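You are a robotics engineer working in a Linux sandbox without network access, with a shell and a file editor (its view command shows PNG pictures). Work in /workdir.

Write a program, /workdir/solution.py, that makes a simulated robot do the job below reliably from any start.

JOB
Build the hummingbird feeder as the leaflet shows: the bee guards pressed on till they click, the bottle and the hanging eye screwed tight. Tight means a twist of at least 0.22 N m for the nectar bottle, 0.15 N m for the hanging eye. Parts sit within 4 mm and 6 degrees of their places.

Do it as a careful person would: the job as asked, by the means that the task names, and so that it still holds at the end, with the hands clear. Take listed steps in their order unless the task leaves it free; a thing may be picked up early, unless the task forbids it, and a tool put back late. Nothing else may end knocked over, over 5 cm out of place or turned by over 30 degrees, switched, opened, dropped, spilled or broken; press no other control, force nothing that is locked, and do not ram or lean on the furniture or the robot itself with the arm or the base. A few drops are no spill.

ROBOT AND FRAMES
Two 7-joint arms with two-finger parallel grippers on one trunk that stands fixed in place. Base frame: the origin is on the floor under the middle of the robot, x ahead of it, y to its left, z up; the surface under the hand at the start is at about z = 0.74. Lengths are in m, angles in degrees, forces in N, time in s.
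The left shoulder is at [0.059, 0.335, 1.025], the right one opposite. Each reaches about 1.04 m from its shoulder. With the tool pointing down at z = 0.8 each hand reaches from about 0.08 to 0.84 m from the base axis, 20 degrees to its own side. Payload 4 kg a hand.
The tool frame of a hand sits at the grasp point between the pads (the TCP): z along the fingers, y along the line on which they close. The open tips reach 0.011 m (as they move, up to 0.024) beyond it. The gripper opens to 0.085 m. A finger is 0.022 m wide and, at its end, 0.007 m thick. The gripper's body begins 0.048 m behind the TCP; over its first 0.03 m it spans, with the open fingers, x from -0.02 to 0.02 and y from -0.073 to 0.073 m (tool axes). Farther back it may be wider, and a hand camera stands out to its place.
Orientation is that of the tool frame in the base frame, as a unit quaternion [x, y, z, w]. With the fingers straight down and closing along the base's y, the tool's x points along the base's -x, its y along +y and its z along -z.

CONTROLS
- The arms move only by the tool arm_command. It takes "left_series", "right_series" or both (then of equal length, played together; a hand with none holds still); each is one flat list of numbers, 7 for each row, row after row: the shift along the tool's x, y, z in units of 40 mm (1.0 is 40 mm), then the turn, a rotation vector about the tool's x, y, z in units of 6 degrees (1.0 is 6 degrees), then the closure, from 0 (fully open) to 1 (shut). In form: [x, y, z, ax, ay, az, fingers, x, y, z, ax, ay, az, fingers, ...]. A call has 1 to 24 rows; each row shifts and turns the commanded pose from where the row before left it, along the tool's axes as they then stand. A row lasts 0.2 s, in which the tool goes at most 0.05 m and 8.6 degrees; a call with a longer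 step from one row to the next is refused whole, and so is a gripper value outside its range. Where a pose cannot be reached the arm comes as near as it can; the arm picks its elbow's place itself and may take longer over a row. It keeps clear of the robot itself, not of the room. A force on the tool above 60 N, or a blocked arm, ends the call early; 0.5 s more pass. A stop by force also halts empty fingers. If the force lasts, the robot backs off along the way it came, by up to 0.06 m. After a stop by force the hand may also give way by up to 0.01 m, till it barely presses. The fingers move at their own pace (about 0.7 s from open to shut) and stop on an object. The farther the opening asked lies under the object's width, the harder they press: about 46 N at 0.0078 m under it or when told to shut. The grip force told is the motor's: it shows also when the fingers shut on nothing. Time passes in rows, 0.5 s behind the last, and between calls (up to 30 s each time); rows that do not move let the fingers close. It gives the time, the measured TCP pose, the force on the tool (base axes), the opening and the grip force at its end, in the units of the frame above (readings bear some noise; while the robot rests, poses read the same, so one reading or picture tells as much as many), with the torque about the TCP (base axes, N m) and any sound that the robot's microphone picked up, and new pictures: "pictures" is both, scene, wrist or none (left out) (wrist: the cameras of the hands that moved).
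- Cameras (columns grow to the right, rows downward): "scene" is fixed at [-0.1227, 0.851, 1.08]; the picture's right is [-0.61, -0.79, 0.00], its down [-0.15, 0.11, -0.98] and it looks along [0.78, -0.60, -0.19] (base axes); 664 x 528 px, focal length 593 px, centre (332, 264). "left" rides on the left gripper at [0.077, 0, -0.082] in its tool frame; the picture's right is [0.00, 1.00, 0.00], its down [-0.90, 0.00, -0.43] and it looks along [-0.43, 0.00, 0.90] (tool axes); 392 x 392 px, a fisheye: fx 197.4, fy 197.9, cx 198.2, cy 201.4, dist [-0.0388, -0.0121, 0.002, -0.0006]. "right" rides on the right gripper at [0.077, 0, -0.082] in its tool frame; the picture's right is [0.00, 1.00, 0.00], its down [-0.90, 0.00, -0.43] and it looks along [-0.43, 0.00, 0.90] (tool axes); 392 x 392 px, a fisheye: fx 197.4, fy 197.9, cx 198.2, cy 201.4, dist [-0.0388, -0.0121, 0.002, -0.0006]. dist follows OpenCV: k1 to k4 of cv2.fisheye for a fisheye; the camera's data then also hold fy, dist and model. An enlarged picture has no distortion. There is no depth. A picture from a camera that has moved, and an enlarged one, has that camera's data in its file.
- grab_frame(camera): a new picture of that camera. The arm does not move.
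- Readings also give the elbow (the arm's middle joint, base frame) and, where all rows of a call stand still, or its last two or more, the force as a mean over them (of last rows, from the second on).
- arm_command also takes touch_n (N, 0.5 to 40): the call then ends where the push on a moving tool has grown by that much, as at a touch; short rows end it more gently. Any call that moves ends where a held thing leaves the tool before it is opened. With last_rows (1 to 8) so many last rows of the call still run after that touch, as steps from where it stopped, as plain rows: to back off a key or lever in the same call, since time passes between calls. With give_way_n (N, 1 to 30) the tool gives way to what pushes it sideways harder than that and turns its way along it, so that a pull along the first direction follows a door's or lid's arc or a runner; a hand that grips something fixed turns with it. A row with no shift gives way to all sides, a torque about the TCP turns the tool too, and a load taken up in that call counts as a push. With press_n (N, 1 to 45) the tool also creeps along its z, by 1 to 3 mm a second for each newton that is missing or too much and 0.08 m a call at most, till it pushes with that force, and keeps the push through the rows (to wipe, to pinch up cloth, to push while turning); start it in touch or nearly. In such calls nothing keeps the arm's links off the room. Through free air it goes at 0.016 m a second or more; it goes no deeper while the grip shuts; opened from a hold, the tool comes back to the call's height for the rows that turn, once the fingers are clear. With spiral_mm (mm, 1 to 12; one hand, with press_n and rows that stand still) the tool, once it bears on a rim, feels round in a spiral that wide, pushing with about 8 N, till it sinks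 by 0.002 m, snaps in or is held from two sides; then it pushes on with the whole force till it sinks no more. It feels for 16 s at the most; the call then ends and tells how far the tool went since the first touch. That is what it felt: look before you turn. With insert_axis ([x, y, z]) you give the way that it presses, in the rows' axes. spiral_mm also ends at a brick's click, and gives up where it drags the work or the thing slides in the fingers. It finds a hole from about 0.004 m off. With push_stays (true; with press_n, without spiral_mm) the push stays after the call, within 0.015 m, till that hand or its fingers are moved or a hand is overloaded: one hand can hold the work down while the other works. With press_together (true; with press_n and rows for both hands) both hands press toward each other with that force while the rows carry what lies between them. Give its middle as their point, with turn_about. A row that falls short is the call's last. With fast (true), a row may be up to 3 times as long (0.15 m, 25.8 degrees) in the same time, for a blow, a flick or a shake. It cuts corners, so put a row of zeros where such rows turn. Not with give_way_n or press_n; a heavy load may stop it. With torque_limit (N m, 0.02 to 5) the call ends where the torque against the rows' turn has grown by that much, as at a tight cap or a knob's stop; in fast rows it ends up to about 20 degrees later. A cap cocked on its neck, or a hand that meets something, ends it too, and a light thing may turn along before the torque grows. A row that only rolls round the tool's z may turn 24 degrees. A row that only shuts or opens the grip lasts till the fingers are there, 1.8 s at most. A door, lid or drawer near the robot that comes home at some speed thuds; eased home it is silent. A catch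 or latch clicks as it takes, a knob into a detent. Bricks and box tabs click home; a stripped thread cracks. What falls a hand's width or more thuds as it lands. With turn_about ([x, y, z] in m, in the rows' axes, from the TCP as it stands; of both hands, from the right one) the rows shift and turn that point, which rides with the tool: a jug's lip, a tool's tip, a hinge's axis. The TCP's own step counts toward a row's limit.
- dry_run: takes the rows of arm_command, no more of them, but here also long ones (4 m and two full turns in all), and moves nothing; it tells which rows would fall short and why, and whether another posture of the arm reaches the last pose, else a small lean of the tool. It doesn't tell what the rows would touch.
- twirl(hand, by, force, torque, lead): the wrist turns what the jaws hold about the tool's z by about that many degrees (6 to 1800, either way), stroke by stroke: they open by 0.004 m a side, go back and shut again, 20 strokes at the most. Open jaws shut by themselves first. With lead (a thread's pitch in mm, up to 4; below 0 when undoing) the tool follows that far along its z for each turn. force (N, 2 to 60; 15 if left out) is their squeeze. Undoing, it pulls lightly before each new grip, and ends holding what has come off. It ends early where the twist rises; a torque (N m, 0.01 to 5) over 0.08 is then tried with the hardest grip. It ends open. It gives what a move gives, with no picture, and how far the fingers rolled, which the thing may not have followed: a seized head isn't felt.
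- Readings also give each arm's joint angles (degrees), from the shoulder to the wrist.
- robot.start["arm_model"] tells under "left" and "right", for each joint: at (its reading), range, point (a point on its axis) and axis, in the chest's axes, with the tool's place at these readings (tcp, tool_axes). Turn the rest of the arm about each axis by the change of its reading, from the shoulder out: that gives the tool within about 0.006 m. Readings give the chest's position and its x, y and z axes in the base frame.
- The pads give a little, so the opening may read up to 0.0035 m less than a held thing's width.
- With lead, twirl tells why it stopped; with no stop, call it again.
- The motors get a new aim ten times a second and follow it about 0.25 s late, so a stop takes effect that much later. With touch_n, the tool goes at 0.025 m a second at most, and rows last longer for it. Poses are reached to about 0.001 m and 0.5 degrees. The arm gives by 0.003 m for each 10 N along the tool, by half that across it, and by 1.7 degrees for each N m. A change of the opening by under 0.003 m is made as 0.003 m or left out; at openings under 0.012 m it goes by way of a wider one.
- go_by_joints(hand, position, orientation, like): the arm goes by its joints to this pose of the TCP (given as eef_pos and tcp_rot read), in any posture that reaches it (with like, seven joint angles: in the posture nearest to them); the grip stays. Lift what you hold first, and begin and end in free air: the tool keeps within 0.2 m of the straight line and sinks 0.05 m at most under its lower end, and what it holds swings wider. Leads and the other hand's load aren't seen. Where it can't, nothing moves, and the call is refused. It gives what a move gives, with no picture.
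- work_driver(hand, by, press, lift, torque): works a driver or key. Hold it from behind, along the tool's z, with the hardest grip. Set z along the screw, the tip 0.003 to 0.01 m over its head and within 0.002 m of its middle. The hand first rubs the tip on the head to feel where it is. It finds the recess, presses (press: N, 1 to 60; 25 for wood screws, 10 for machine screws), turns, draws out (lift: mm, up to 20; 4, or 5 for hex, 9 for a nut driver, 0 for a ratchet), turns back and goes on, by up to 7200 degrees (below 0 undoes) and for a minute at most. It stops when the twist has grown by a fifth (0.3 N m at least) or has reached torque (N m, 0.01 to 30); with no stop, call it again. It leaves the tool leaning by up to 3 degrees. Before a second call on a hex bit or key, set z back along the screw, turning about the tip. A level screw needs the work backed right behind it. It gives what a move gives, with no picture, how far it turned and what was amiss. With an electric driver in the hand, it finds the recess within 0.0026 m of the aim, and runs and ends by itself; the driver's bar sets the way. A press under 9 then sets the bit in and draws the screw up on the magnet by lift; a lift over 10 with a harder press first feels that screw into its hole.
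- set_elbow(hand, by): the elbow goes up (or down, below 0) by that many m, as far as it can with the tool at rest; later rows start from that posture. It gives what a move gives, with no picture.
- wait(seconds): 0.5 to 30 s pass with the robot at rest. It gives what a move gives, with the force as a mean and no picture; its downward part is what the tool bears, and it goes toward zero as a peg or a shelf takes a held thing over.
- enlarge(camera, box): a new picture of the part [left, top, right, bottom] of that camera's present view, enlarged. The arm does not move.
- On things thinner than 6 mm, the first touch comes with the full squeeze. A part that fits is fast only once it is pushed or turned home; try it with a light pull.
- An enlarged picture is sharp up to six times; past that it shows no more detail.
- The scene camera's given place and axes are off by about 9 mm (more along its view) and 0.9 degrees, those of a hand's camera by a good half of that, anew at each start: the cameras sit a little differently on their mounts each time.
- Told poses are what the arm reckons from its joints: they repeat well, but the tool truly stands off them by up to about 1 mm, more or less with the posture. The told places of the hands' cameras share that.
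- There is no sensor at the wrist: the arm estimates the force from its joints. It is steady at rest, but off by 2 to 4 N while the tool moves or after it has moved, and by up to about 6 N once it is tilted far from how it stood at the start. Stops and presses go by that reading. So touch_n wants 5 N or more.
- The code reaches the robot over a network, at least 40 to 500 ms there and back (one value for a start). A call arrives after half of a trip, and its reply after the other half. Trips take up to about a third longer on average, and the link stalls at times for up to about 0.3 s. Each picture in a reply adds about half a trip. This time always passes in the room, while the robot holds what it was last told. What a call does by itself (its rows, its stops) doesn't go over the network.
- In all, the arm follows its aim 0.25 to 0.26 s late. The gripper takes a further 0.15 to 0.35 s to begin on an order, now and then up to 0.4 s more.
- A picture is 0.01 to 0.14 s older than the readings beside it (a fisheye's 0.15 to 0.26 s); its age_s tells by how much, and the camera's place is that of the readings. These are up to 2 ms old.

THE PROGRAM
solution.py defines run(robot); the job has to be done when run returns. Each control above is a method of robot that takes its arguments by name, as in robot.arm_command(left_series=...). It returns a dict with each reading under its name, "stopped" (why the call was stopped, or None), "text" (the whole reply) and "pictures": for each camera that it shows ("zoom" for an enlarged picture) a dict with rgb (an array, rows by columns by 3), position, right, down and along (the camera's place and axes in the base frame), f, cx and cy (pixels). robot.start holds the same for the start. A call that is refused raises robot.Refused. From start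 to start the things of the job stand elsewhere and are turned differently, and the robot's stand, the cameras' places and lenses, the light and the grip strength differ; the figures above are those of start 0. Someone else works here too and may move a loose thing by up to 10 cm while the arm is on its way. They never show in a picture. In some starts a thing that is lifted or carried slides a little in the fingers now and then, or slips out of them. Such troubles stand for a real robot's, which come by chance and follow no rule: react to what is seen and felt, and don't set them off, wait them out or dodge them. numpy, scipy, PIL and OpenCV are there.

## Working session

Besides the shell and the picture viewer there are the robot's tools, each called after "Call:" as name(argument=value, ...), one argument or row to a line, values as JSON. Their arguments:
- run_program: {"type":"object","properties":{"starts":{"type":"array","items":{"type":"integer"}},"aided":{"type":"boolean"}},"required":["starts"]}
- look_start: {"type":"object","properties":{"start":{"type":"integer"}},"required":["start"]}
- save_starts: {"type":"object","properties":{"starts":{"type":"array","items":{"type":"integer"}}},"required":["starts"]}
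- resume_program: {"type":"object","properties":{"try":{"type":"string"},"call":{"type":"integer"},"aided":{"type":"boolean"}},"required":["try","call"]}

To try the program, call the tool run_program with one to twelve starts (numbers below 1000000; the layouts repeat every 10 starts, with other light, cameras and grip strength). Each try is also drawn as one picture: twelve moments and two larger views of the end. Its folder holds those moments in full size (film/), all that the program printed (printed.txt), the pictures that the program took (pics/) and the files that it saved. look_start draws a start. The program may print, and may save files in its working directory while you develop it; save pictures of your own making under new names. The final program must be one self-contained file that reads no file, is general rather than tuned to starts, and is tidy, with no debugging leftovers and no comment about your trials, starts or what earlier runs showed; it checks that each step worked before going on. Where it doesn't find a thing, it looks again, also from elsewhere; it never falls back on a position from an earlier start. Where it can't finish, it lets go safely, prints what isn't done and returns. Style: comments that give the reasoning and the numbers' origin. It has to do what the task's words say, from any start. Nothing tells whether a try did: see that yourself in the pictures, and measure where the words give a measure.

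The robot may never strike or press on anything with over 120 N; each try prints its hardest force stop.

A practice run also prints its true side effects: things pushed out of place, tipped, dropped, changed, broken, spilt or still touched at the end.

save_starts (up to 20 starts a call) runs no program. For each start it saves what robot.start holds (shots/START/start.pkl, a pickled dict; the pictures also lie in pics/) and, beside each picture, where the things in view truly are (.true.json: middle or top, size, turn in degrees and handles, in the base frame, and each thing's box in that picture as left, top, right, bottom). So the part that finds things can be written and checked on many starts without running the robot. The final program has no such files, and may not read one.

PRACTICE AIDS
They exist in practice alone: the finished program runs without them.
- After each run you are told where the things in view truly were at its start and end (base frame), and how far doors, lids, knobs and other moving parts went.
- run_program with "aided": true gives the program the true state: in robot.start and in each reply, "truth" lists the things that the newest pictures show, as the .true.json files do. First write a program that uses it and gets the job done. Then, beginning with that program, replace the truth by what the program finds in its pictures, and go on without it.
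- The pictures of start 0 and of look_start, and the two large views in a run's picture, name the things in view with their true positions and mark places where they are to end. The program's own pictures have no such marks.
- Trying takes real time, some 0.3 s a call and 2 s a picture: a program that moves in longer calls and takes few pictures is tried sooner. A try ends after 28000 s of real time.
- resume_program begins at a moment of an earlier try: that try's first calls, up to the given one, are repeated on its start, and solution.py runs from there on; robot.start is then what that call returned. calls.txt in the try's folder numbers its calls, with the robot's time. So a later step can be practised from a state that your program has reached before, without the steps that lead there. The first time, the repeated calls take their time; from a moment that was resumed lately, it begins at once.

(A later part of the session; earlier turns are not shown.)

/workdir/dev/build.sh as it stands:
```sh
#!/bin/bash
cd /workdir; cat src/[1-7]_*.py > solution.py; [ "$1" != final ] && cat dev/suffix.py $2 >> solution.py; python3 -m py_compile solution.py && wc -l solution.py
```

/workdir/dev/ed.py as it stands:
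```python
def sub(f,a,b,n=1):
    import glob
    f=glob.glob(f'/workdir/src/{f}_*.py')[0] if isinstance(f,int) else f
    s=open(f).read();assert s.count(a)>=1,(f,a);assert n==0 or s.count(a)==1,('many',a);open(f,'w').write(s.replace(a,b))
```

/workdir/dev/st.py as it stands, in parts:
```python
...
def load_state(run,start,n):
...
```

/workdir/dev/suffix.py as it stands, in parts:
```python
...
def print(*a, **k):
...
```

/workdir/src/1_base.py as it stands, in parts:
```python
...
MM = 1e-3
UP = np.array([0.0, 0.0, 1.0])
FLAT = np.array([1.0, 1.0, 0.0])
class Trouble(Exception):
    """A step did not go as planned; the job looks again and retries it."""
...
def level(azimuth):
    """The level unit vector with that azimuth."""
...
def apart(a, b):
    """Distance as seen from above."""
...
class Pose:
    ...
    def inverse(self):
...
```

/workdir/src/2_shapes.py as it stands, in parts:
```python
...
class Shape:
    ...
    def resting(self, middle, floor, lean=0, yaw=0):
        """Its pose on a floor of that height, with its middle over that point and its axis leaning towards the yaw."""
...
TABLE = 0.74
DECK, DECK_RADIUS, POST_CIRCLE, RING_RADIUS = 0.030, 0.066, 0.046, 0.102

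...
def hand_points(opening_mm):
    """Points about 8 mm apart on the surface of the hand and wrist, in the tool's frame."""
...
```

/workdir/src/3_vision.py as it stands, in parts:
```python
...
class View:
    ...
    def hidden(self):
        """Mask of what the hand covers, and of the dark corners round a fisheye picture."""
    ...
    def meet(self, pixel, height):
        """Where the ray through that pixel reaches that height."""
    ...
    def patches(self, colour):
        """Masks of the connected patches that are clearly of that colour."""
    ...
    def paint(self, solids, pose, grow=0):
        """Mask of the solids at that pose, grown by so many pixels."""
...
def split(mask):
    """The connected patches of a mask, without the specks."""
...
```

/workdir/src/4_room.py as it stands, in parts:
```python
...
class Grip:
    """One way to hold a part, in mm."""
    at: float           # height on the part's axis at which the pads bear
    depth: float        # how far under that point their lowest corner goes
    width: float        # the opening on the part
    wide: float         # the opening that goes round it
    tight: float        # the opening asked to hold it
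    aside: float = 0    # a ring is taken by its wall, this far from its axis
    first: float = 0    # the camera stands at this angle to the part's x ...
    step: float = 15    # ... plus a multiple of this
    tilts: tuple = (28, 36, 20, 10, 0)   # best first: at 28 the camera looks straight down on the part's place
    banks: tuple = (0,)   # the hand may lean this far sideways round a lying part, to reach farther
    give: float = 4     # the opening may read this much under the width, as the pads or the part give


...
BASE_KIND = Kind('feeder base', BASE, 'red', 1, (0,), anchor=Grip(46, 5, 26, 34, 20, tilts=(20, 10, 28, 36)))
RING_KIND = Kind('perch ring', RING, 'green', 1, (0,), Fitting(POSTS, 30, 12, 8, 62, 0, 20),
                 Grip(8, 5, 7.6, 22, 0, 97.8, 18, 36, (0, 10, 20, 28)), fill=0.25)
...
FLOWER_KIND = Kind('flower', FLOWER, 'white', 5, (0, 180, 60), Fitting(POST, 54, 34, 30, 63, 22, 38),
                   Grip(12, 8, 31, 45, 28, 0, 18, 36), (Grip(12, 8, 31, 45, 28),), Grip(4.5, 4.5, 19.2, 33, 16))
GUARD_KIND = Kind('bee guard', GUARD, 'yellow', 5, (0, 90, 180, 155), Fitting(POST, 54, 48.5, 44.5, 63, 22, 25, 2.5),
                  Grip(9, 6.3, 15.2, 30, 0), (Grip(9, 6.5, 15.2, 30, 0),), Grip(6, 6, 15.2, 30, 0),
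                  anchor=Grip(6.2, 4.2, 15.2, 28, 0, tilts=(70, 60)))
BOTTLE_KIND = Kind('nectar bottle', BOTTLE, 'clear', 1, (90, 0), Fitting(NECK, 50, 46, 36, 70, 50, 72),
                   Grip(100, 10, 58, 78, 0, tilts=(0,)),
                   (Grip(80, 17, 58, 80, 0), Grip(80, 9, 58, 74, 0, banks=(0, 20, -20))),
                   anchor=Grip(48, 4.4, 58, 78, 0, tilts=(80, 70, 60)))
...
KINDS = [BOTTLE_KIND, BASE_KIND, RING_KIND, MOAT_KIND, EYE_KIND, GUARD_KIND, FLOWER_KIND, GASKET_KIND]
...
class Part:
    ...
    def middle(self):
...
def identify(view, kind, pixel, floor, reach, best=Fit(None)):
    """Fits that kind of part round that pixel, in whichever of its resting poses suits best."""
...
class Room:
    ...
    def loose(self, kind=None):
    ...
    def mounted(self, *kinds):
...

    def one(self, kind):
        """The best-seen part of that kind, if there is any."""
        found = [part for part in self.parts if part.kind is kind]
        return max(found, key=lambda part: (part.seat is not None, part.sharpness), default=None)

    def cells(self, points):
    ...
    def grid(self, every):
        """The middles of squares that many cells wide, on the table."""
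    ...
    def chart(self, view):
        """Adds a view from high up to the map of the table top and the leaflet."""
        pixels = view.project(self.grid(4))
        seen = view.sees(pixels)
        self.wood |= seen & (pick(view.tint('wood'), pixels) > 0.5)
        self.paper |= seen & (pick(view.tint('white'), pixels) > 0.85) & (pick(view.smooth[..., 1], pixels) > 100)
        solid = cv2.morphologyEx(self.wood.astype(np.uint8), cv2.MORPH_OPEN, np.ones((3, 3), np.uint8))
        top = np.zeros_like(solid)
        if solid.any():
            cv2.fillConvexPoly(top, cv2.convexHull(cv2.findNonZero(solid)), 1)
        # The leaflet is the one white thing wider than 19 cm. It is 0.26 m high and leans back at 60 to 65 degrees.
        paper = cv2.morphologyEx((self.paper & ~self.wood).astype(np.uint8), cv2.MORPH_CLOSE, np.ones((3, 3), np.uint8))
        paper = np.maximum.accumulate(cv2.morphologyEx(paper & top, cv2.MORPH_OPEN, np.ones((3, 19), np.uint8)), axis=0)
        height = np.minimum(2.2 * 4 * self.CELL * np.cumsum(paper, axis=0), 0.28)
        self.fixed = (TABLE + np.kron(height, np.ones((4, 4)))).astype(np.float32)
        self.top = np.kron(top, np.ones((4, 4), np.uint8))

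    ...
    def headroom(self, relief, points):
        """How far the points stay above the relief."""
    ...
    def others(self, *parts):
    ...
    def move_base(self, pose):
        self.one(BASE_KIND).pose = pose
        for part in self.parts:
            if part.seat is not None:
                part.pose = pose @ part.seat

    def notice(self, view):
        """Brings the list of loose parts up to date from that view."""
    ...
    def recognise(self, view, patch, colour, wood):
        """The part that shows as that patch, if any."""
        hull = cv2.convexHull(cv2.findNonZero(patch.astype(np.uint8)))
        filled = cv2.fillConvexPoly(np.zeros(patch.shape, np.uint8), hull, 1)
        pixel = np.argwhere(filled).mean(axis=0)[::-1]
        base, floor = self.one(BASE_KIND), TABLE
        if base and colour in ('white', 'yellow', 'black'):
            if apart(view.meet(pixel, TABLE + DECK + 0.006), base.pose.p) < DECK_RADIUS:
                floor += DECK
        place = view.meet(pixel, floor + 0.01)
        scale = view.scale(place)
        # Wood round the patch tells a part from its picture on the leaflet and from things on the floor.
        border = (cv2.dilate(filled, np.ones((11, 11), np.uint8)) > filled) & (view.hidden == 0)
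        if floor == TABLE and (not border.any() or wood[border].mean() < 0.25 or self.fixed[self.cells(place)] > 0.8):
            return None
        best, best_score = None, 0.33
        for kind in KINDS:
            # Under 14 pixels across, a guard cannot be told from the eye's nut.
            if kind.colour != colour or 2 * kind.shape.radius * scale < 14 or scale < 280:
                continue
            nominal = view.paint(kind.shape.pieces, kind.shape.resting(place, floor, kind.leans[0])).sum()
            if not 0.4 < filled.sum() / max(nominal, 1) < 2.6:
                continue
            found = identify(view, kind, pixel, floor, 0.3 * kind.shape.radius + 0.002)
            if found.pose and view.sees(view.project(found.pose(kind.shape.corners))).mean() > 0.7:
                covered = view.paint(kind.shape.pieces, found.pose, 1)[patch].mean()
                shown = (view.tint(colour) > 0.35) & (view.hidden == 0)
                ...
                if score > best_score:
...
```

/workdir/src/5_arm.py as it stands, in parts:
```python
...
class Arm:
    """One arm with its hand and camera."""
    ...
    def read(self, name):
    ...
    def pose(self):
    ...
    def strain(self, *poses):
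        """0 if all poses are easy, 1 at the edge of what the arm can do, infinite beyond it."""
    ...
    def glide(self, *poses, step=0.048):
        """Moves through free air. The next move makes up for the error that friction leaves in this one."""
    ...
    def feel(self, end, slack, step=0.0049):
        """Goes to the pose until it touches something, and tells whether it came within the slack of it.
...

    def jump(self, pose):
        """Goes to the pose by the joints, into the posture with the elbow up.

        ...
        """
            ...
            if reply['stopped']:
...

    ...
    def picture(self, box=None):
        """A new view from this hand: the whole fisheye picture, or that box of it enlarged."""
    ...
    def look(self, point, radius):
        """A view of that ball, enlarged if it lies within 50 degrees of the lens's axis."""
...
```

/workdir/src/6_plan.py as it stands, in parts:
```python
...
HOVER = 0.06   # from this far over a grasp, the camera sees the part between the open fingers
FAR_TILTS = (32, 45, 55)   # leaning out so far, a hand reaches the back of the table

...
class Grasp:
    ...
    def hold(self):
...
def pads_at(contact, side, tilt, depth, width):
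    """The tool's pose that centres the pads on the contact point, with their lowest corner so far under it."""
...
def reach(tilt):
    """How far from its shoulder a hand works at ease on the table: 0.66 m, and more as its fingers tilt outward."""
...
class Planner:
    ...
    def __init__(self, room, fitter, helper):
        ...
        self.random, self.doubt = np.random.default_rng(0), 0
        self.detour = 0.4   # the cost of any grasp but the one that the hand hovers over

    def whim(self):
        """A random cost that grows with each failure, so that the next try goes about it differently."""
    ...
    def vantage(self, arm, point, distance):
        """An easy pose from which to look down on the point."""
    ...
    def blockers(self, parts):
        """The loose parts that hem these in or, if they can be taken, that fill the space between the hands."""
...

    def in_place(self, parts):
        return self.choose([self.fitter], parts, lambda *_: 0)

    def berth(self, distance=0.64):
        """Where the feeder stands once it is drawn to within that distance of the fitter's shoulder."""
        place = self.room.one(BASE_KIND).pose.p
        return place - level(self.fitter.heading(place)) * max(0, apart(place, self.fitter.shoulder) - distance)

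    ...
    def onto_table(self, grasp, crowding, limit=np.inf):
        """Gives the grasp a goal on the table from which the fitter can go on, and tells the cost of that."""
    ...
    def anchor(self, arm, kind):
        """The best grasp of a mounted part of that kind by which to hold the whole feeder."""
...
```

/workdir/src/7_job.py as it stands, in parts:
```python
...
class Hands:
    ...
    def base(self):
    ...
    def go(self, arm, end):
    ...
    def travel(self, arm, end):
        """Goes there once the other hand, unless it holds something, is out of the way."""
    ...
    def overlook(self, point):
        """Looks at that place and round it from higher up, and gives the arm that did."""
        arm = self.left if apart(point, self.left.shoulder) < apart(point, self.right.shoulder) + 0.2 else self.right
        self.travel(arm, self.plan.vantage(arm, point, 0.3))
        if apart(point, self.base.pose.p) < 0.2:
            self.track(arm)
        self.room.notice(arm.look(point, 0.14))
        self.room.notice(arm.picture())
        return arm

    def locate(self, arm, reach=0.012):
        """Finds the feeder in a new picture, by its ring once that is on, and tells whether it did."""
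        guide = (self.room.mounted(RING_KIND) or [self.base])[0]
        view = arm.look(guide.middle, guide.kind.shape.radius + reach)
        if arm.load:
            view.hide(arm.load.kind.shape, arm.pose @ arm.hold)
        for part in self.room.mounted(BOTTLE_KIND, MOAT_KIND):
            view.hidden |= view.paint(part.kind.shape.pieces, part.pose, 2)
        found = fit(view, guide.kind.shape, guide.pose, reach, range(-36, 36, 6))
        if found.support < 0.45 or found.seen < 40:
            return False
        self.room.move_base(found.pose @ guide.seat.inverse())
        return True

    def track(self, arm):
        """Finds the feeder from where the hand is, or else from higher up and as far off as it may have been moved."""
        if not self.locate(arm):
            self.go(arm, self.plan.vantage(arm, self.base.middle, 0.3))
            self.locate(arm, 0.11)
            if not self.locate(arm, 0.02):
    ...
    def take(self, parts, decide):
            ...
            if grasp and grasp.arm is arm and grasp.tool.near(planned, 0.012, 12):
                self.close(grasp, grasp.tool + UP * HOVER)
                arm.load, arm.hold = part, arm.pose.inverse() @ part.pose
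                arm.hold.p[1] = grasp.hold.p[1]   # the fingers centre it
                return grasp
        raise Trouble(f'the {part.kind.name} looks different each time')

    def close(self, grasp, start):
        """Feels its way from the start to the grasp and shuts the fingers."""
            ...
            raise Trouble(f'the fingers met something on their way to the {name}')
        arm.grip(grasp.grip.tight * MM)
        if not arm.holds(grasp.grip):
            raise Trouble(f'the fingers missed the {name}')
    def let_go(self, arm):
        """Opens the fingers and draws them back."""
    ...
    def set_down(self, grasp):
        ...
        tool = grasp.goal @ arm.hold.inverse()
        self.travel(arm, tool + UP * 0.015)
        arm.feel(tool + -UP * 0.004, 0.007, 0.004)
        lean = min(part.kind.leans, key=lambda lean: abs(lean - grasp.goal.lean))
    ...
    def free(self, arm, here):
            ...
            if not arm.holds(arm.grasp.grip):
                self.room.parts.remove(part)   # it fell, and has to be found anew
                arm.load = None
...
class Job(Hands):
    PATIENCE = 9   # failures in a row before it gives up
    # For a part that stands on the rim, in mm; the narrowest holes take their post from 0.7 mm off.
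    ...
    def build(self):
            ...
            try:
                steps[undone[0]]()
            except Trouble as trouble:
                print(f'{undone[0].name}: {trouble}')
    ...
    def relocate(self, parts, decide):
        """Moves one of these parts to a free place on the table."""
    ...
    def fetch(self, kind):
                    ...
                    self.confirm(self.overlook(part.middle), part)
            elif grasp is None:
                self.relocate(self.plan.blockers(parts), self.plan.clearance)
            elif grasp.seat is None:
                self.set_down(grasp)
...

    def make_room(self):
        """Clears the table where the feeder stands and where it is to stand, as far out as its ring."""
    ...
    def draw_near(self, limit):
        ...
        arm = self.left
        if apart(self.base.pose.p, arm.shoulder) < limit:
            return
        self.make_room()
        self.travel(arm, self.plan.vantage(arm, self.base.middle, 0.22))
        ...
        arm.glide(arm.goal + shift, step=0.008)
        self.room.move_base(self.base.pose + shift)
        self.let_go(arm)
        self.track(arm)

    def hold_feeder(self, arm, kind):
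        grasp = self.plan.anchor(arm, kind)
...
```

View /tmp/m1.png

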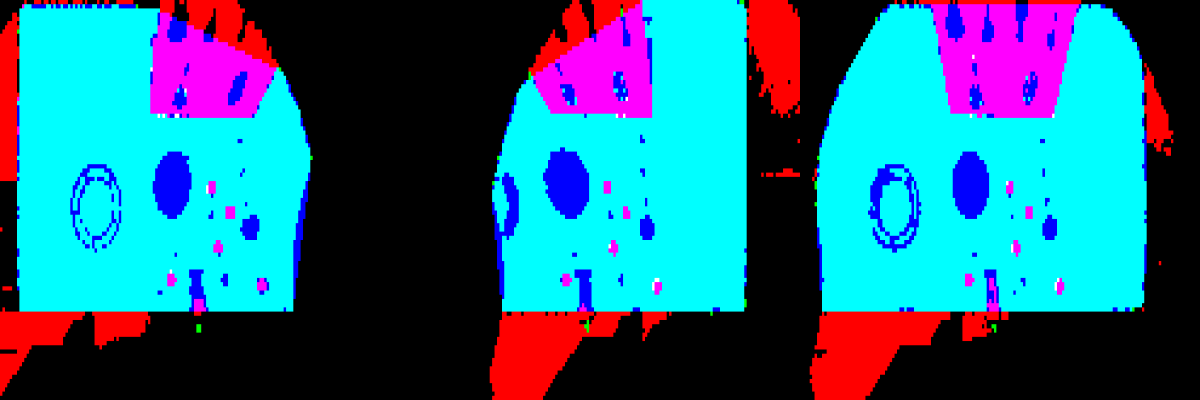

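```bash
cd /workdir/dev; export OMP_NUM_THREADS=1 OPENBLAS_NUM_THREADS=1
python3 - <<'E'
from ed import sub
sub(4,"cv2.MORPH_OPEN, np.ones((3, 3), np.uint8))\n        top =","cv2.MORPH_OPEN, np.ones((5, 5), np.uint8))\n        top =")
sub(4,"""        # The leaflet is the one white thing wider than 19 cm. It is 0.26 m high and leans back at 60 to 65 degrees.
        paper = cv2.morphologyEx((self.paper & ~self.wood).astype(np.uint8), cv2.MORPH_CLOSE, np.ones((3, 3), np.uint8))
        paper = np.maximum.accumulate(cv2.morphologyEx(paper & top, cv2.MORPH_OPEN, np.ones((3, 19), np.uint8)), axis=0)
""","""        # The leaflet is the one white thing wider than 19 cm that has table in front of it, as the floor has not.
        # It is 0.26 m high and leans back at 60 to 65 degrees.
        paper = cv2.morphologyEx(np.uint8(self.paper & ~self.wood), cv2.MORPH_CLOSE, np.ones((3, 3), np.uint8))
        paper &= top & (np.cumsum(top, axis=0) > 15)
        paper = np.maximum.accumulate(cv2.morphologyEx(paper, cv2.MORPH_OPEN, np.ones((3, 19), np.uint8)), axis=0)
""")
sub(2,"DECK, DECK_RADIUS, POST_CIRCLE, RING_RADIUS = 0.030, 0.066, 0.046, 0.102","DECK, DECK_RADIUS, BASE_RADIUS, POST_CIRCLE, RING_RADIUS = 0.030, 0.066, 0.074, 0.046, 0.102")
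sub(4,"""    def one(self, kind):""","""    def misses(self, kind):
        return sum(part.kind is kind for part in self.parts) < kind.count

    def off_feeder(self, points):
        \"\"\"How far the nearest of the points lies outside the feeder as it now is.\"\"\"
        if not self.mounted(BASE_KIND):
            return np.inf
        rim = RING_RADIUS if self.mounted(RING_KIND) else BASE_RADIUS
        return np.linalg.norm((points - self.one(BASE_KIND).pose.p) * FLAT, axis=-1).min() - rim

    def one(self, kind):""")
sub(4,"""        base, floor = self.one(BASE_KIND), TABLE
        if base and colour in ('white', 'yellow', 'black'):
            if apart(view.meet(pixel, TABLE + DECK + 0.006), base.pose.p) < DECK_RADIUS:
                floor += DECK
        place = view.meet(pixel, floor + 0.01)
""","""        place = view.meet(pixel, TABLE + 0.01)
""")
sub(4,"if floor == TABLE and (not border.any() or wood[border].mean() < 0.25 or self.fixed[self.cells(place)] > 0.8):","if not border.any() or wood[border].mean() < 0.25 or self.fixed[self.cells(place)] > 0.8:")
sub(4,"kind.shape.resting(place, floor, kind.leans[0])","kind.shape.resting(place, TABLE, kind.leans[0])")
sub(4,"found = identify(view, kind, pixel, floor, 0.3","found = identify(view, kind, pixel, TABLE, 0.3")
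sub(4,"""            return
        for part in self.parts:
            if part.kind is new.kind and apart""","""            return
        if new.kind is not RING_KIND and self.off_feeder(new.points) < 0.003:
            return   # it may lie at any angle there, so it is looked for as a stray
        for part in self.parts:
            if part.kind is new.kind and apart""")
open('/workdir/src/4_room.py','a').write('''
    def stray(self, view, kind):
        """The pixel at which that kind's colour shows on or against the feeder, where no known part explains it."""
        shape, scale = kind.shape, view.scale(self.one(BASE_KIND).middle)
        mask = np.any([np.zeros(view.hidden.shape, bool), *view.patches(kind.colour)], axis=0)
        for part in self.parts:
            if kind.colour in part.kind.shape.solids:
                mask &= ~part.mask(view, 0.0005)
        # Slivers under 2 mm are rims of known parts, and the ring's 7 mm bars may cut a patch in two.
        for operation, size in ((cv2.MORPH_OPEN, 0.002), (cv2.MORPH_CLOSE, 0.008)):
            mask = cv2.morphologyEx(np.uint8(mask), operation, np.ones((int(size * scale) | 1,) * 2, np.uint8))
        least = 0.2 * view.paint(shape.pieces, shape.resting(self.one(BASE_KIND).middle, TABLE, kind.leans[0])).sum()
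        for patch in sorted(split(mask), key=np.sum, reverse=True):
            pixel = np.array(cv2.minEnclosingCircle(cv2.findNonZero(np.uint8(patch)))[0])
            if patch.sum() > least and self.off_feeder(view.meet(pixel, TABLE + 0.015)) < shape.radius + 0.006:
                return pixel
        return None
''')
sub(4,"""    tight: float        # the opening asked to hold it
""","""    tight: float        # the opening asked to hold it; None if that has to be felt
""")
sub(5,"""    def jump(self, pose):""","""    def pinch(self):
        \"\"\"Shuts the fingers step by step until they press on something. Under 12 mm they make no small steps.\"\"\"
        while self.asked > 0 and self.read('finger_force') < 15:
            self.grip(self.asked - 0.004 if self.asked > 0.016 else 0)

    def jump(self, pose):""")
sub(6,"""        self.detour = 0.4   # the cost of any grasp but the one that the hand hovers over
""","""        self.detour = 0.4   # the cost of any grasp but the one that the hand hovers over
        self.home = None    # where the feeder belongs, while it is set aside
""")
sub(6,"""    def in_place(self, parts):""","""    def pluck(self, part):
        \"\"\"Takes a part to a free place just as it lies, from any side that lets the fingers down to its middle.\"\"\"
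        wide = round(2 * part.kind.shape.radius / MM) + 14
        if wide * MM > Arm.FULL_OPENING:
            return None
        grip, crowding = Grip(0, 0, wide - 6, wide, None, give=wide - 8), self.crowding(part)
        relief = np.maximum(self.room.relief(0.0025, self.room.others(part)) - 2 * MM, TABLE)
        points = np.vstack([hand_points(wide), hand_points(wide // 2)])
        for arm in (self.fitter, self.helper):
            options = []
            for side, tilt in product(range(0, 360, 15), (0, 15) + FAR_TILTS):
                tool = pads_at(part.middle, side, tilt, 0.008, wide / 2 * MM)
                rise = max(0, 0.5 * MM - self.room.headroom(relief, tool(points)))
                cost = rise / 0.002 + tilt / 40 + arm.strain(tool, tool + UP * (HOVER + 0.01)) + self.whim()
                if rise < 0.007 and cost < np.inf:
                    options.append(Grasp(arm, part, grip, tool + UP * rise, cost))
            for grasp in sorted(options, key=lambda grasp: grasp.cost)[:3]:
                if self.onto_table(grasp, crowding) < np.inf:
                    return grasp
        return None

    def refuge(self, tool, point):
        \"\"\"The shortest shift that takes the feeder, lifted by the tool, to a free place 35 mm clear of the point.\"\"\"
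        room, centre = self.room, self.room.one(BASE_KIND).pose.p
        heights, crowding = room.relief(0, room.loose()), self.crowding(*room.mounted(*KINDS))
        gap, lane, edge = (cv2.distanceTransform(np.uint8(mask), cv2.DIST_L2, 5) * room.CELL - RING_RADIUS
                           for mask in (heights < TABLE + MM, heights < TABLE + LIFT, room.top))
        places = room.grid(4).reshape(-1, 3)
        places = places[(gap[room.cells(places)] > 0.008) & (edge[room.cells(places)] > 0)]
        for place in sorted(places, key=lambda place: apart(place, centre)):
            end = tool + (place - centre) * FLAT
            if (apart(place, point) > RING_RADIUS + 0.035 and lane[room.cells(np.linspace(centre, place))].min() > 0
                    and self.fitter.strain(end, end + UP * LIFT) < 0.9 and crowding(85, end) == 0):
                return end.p - tool.p
        raise Trouble('there is no free place for the feeder')

    def in_place(self, parts):""")
sub(6,"""FAR_TILTS = (32, 45, 55)""","""LIFT = 0.036   # so high, the feeder passes over a flower that stands on its edge
FAR_TILTS = (32, 45, 55)""")
sub(6,"""        place = self.room.one(BASE_KIND).pose.p
        return place - level""","""        place = self.room.one(BASE_KIND).pose.p if self.home is None else self.home
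        return place - level""")
sub(7,"""        arm.grip(grasp.grip.tight * MM)
""","""        if grasp.grip.tight is None:
            arm.pinch()
        else:
            arm.grip(grasp.grip.tight * MM)
""")
sub(7,"""                self.close(grasp, grasp.tool + UP * HOVER)
                arm.load, arm.hold = part, arm.pose.inverse() @ part.pose
                arm.hold.p[1] = grasp.hold.p[1]   # the fingers centre it
                return grasp
        raise Trouble(f'the {part.kind.name} looks different each time')
""","""                self.pick_up(grasp)
                return grasp
        raise Trouble(f'the {part.kind.name} looks different each time')

    def pick_up(self, grasp):
        arm = grasp.arm
        self.close(grasp, grasp.tool + UP * HOVER)
        arm.load, arm.hold = grasp.part, arm.pose.inverse() @ grasp.part.pose
        arm.hold.p[1] = grasp.hold.p[1]   # the fingers centre it
""")
sub(7,"""        self.travel(arm, tool + UP * 0.015)
""","""        self.travel(arm, tool + UP * (0.03 if grasp.grip.tight is None else 0.015))   # it may hang any way down
""")
sub(7,"""        self.travel(arm, self.plan.vantage(arm, point, 0.3))
        if apart(point, self.base.pose.p) < 0.2:
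            self.track(arm)
        self.room.notice(arm.look(point, 0.14))
        self.room.notice(arm.picture())
        return arm
""","""        self.travel(arm, self.plan.vantage(arm, point, 0.3))
        arm.grip(arm.FULL_OPENING)   # they hide the least so
        if apart(point, self.base.pose.p) < 0.2:
            self.track(arm)
        self.room.notice(arm.look(point, 0.14))
        self.room.notice(arm.picture())
        return arm

    def stray(self, kind):
        \"\"\"Where a part of that kind lies on or against the feeder, if one does. Two views tell how high.\"\"\"
        arm = self.overlook(self.base.middle)
        far = arm.look(self.base.middle, 0.14)
        first = self.room.stray(far, kind)
        if first is None or not self.room.misses(kind):
            return None
        point = far.meet(first, TABLE + 0.025)
        self.go(arm, self.plan.vantage(arm, point, 0.18))
        near = arm.look(point, kind.shape.radius + 0.025)
        second = self.room.stray(near, kind)
        if second is None:
            return None
        floor = TABLE + DECK * (apart(point, self.base.pose.p) < DECK_RADIUS - 0.005)
        height = min(floor + np.arange(4, 40) * MM,
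                     key=lambda z: np.hypot(apart(far.meet(first, z), near.meet(second, z)), 0.1 * (z - floor - 0.012)))
        return near.meet(second, height)
""")
sub(7,"""            try:
                steps[undone[0]]()""","""            try:
                if self.plan.doubt and self.room.mounted(BASE_KIND):
                    self.rescue()
                steps[undone[0]]()""")
sub(7,"""            elif grasp is None:
                self.relocate(self.plan.blockers(parts), self.plan.clearance)
""","""            elif grasp is None:
                self.dislodge(parts)
""")
sub(7,"""    def make_room(self):""","""    def dislodge(self, parts):
        \"\"\"Gets one of the parts, none of which can be taken the proper way, to lie differently or more freely.\"\"\"
        if any(self.pluck(part) for part in parts):
            return
        for part in parts:
            if self.room.off_feeder(part.points) < 0.03:
                self.set_aside(part.middle)
                raise Trouble('the feeder was in the way')
        self.relocate(self.plan.blockers(parts), self.plan.clearance)

    def pluck(self, part):
        \"\"\"Moves the part to a free place without regard to how it lies, and tells whether there was a way to.\"\"\"
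        grasp = self.plan.pluck(part)
        if grasp:
            self.pick_up(grasp)
            self.set_down(grasp)
            self.room.parts = self.room.others(part)
            self.overlook(grasp.goal.p)
        return grasp is not None

    def rescue(self):
        \"\"\"Gets missing parts that have fallen on the feeder or into its ring back on the bare table.\"\"\"
        for kind in KINDS:
            while kind is not RING_KIND and self.room.misses(kind):
                point = self.stray(kind)
                if point is None:
                    break
                # Every third time, what the fingers keep missing is treated as out of their reach.
                if self.plan.doubt % 3 == 0 or not self.pluck(Part(kind, Pose(point - kind.shape.middle))):
                    self.set_aside(point)
                if self.room.misses(kind):
                    raise Trouble(f'the {kind.name} that fell is still missing')

    def set_aside(self, point):
        \"\"\"Lifts the feeder off what lies at that point, in its ring or against it.\"\"\"
        arm = self.left
        self.hold_feeder(arm, BOTTLE_KIND if self.room.mounted(BOTTLE_KIND) else BASE_KIND)
        shift = self.plan.refuge(arm.goal, point)
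        if self.plan.home is None:
            self.plan.home = self.base.pose.p
        arm.glide(arm.goal + UP * LIFT, arm.goal + UP * LIFT + shift, step=0.008)
        self.room.move_base(self.base.pose + shift)
        arm.feel(arm.goal + -UP * (LIFT + 0.004), 0.007, 0.003)
        self.let_go(arm)
        self.overlook(point)

    def make_room(self):""")
sub(7,"""        if apart(self.base.pose.p, arm.shoulder) < limit:
            return
""","""        if apart(self.base.pose.p, arm.shoulder) < limit and self.plan.home is None:
            return
""")
sub(7,"""        self.room.move_base(self.base.pose + shift)
        self.let_go(arm)
        self.track(arm)
""","""        self.room.move_base(self.base.pose + shift)
        self.plan.home = None
        self.let_go(arm)
        self.track(arm)
""")
sub(7,"""                self.room.parts.remove(part)   # it fell, and has to be found anew""","""                self.room.parts = self.room.others(part)   # it fell, and has to be found anew""")
sub(7,"PATIENCE = 9 ","PATIENCE = 12 ")
E
./build.sh; cd ..; cat > /tmp/t4.py <<'E'
import sys; sys.path[:0]=['/workdir/dev','/workdir']
from st import *
import re,time
rng=np.random.default_rng(0); fails=0;N=0;noanchor=0;D=[]
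for f in sorted(glob.glob('/workdir/runs/015_start*/state_*'))[::3]:
    m=re.search(r'(\d+)_start(\d+)/state_(\d+)_(\w+)',f)
    if m[4] in('fit_ring',): continue
    j=load_state(m[1],int(m[2]),int(m[3])); R=j.room
    if not R.mounted(RING_KIND): continue
    g=j.plan.anchor(j.left,BOTTLE_KIND if R.mounted(BOTTLE_KIND) else BASE_KIND)
    if g is None: noanchor+=1; print('no anchor',m[0],len(R.mounted(FLOWER_KIND)),len(R.mounted(GUARD_KIND))); continue
    for az in (0,90,180,270):
        N+=1
        try: D.append(np.linalg.norm(j.plan.refuge(g.tool,j.base.pose.p+0.083*level(az+20))))
        except Trouble: fails+=1; print('no refuge',m[0],az)
print(N,fails,noanchor,np.percentile(D,[5,50,95,100]).round(3))
E
python3 /tmp/t4.py | tail -40
```

```text
2276 solution.py
no refuge 015_start80/state_0567_fit_guard 0
no refuge 015_start80/state_0567_fit_guard 90
no refuge 015_start80/state_0567_fit_guard 180
no refuge 015_start80/state_0567_fit_guard 270
no refuge 015_start80/state_0579_fit_guard 0
no refuge 015_start80/state_0579_fit_guard 90
no refuge 015_start80/state_0579_fit_guard 180
no refuge 015_start80/state_0579_fit_guard 270
228 8 0 [0.055 0.057 0.082 0.132]
```

```bash
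cd /workdir; ls; ls dev src bak; wc -l src/* solution.py; ls runs | tail -30
```

```text
__pycache__
bak
dev
fits.pkl
log.txt
mont.py
pics
runs
shots
solution.py
src
start0
truth.py
bak:
sol_012.py
sol_013.py
sol_015.py
src_012
src_013
src_015
src_018
src_a

dev:
b_gas.py
b_unw.py
build.sh
chaos.py
core0.py
data.py
ed.py
exp1.py
exp2.py
exp3.py
exp4.py
exp5.py
exp6.py
exp7.py
explib.py
explib2.py
explib3.py
fk.py
lg.py
lg.sh
lg2.py
mk.sh
mkres.py
mock.py
mounts2.pkl
mounts3.pkl
probe1.py
probe2.py
rf.py
shapefit.py
st.py
stats.py
suffix.py
t_bias.py
t_bot.py
t_cal.py
t_cal2.py
t_det.py
t_det2.py
t_fl.py
t_map.py
t_neck.py
t_plan.py
t_post.py
t_post2.py
t_ring.py
t_sh.py
t_sh2.py
t_state.py
t_yaw.py
tight.py
vt.py

src:
1_base.py
2_shapes.py
3_vision.py
4_room.py
5_arm.py
6_plan.py
7_job.py
   114 src/1_base.py
   135 src/2_shapes.py
   313 src/3_vision.py
   321 src/4_room.py
   234 src/5_arm.py
   315 src/6_plan.py
   747 src/7_job.py
  2276 solution.py
  4455 total
013_start65
013_start66
013_start67
013_start68
013_start69
014_start63
015_start70
015_start71
015_start72
015_start73
015_start74
015_start75
015_start76
015_start77
015_start78
015_start79
015_start80
015_start81
016_start79
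017_start79
018_start82
018_start83
018_start84
018_start85
018_start86
018_start87
018_start88
018_start89
018_start90
018_start91
```

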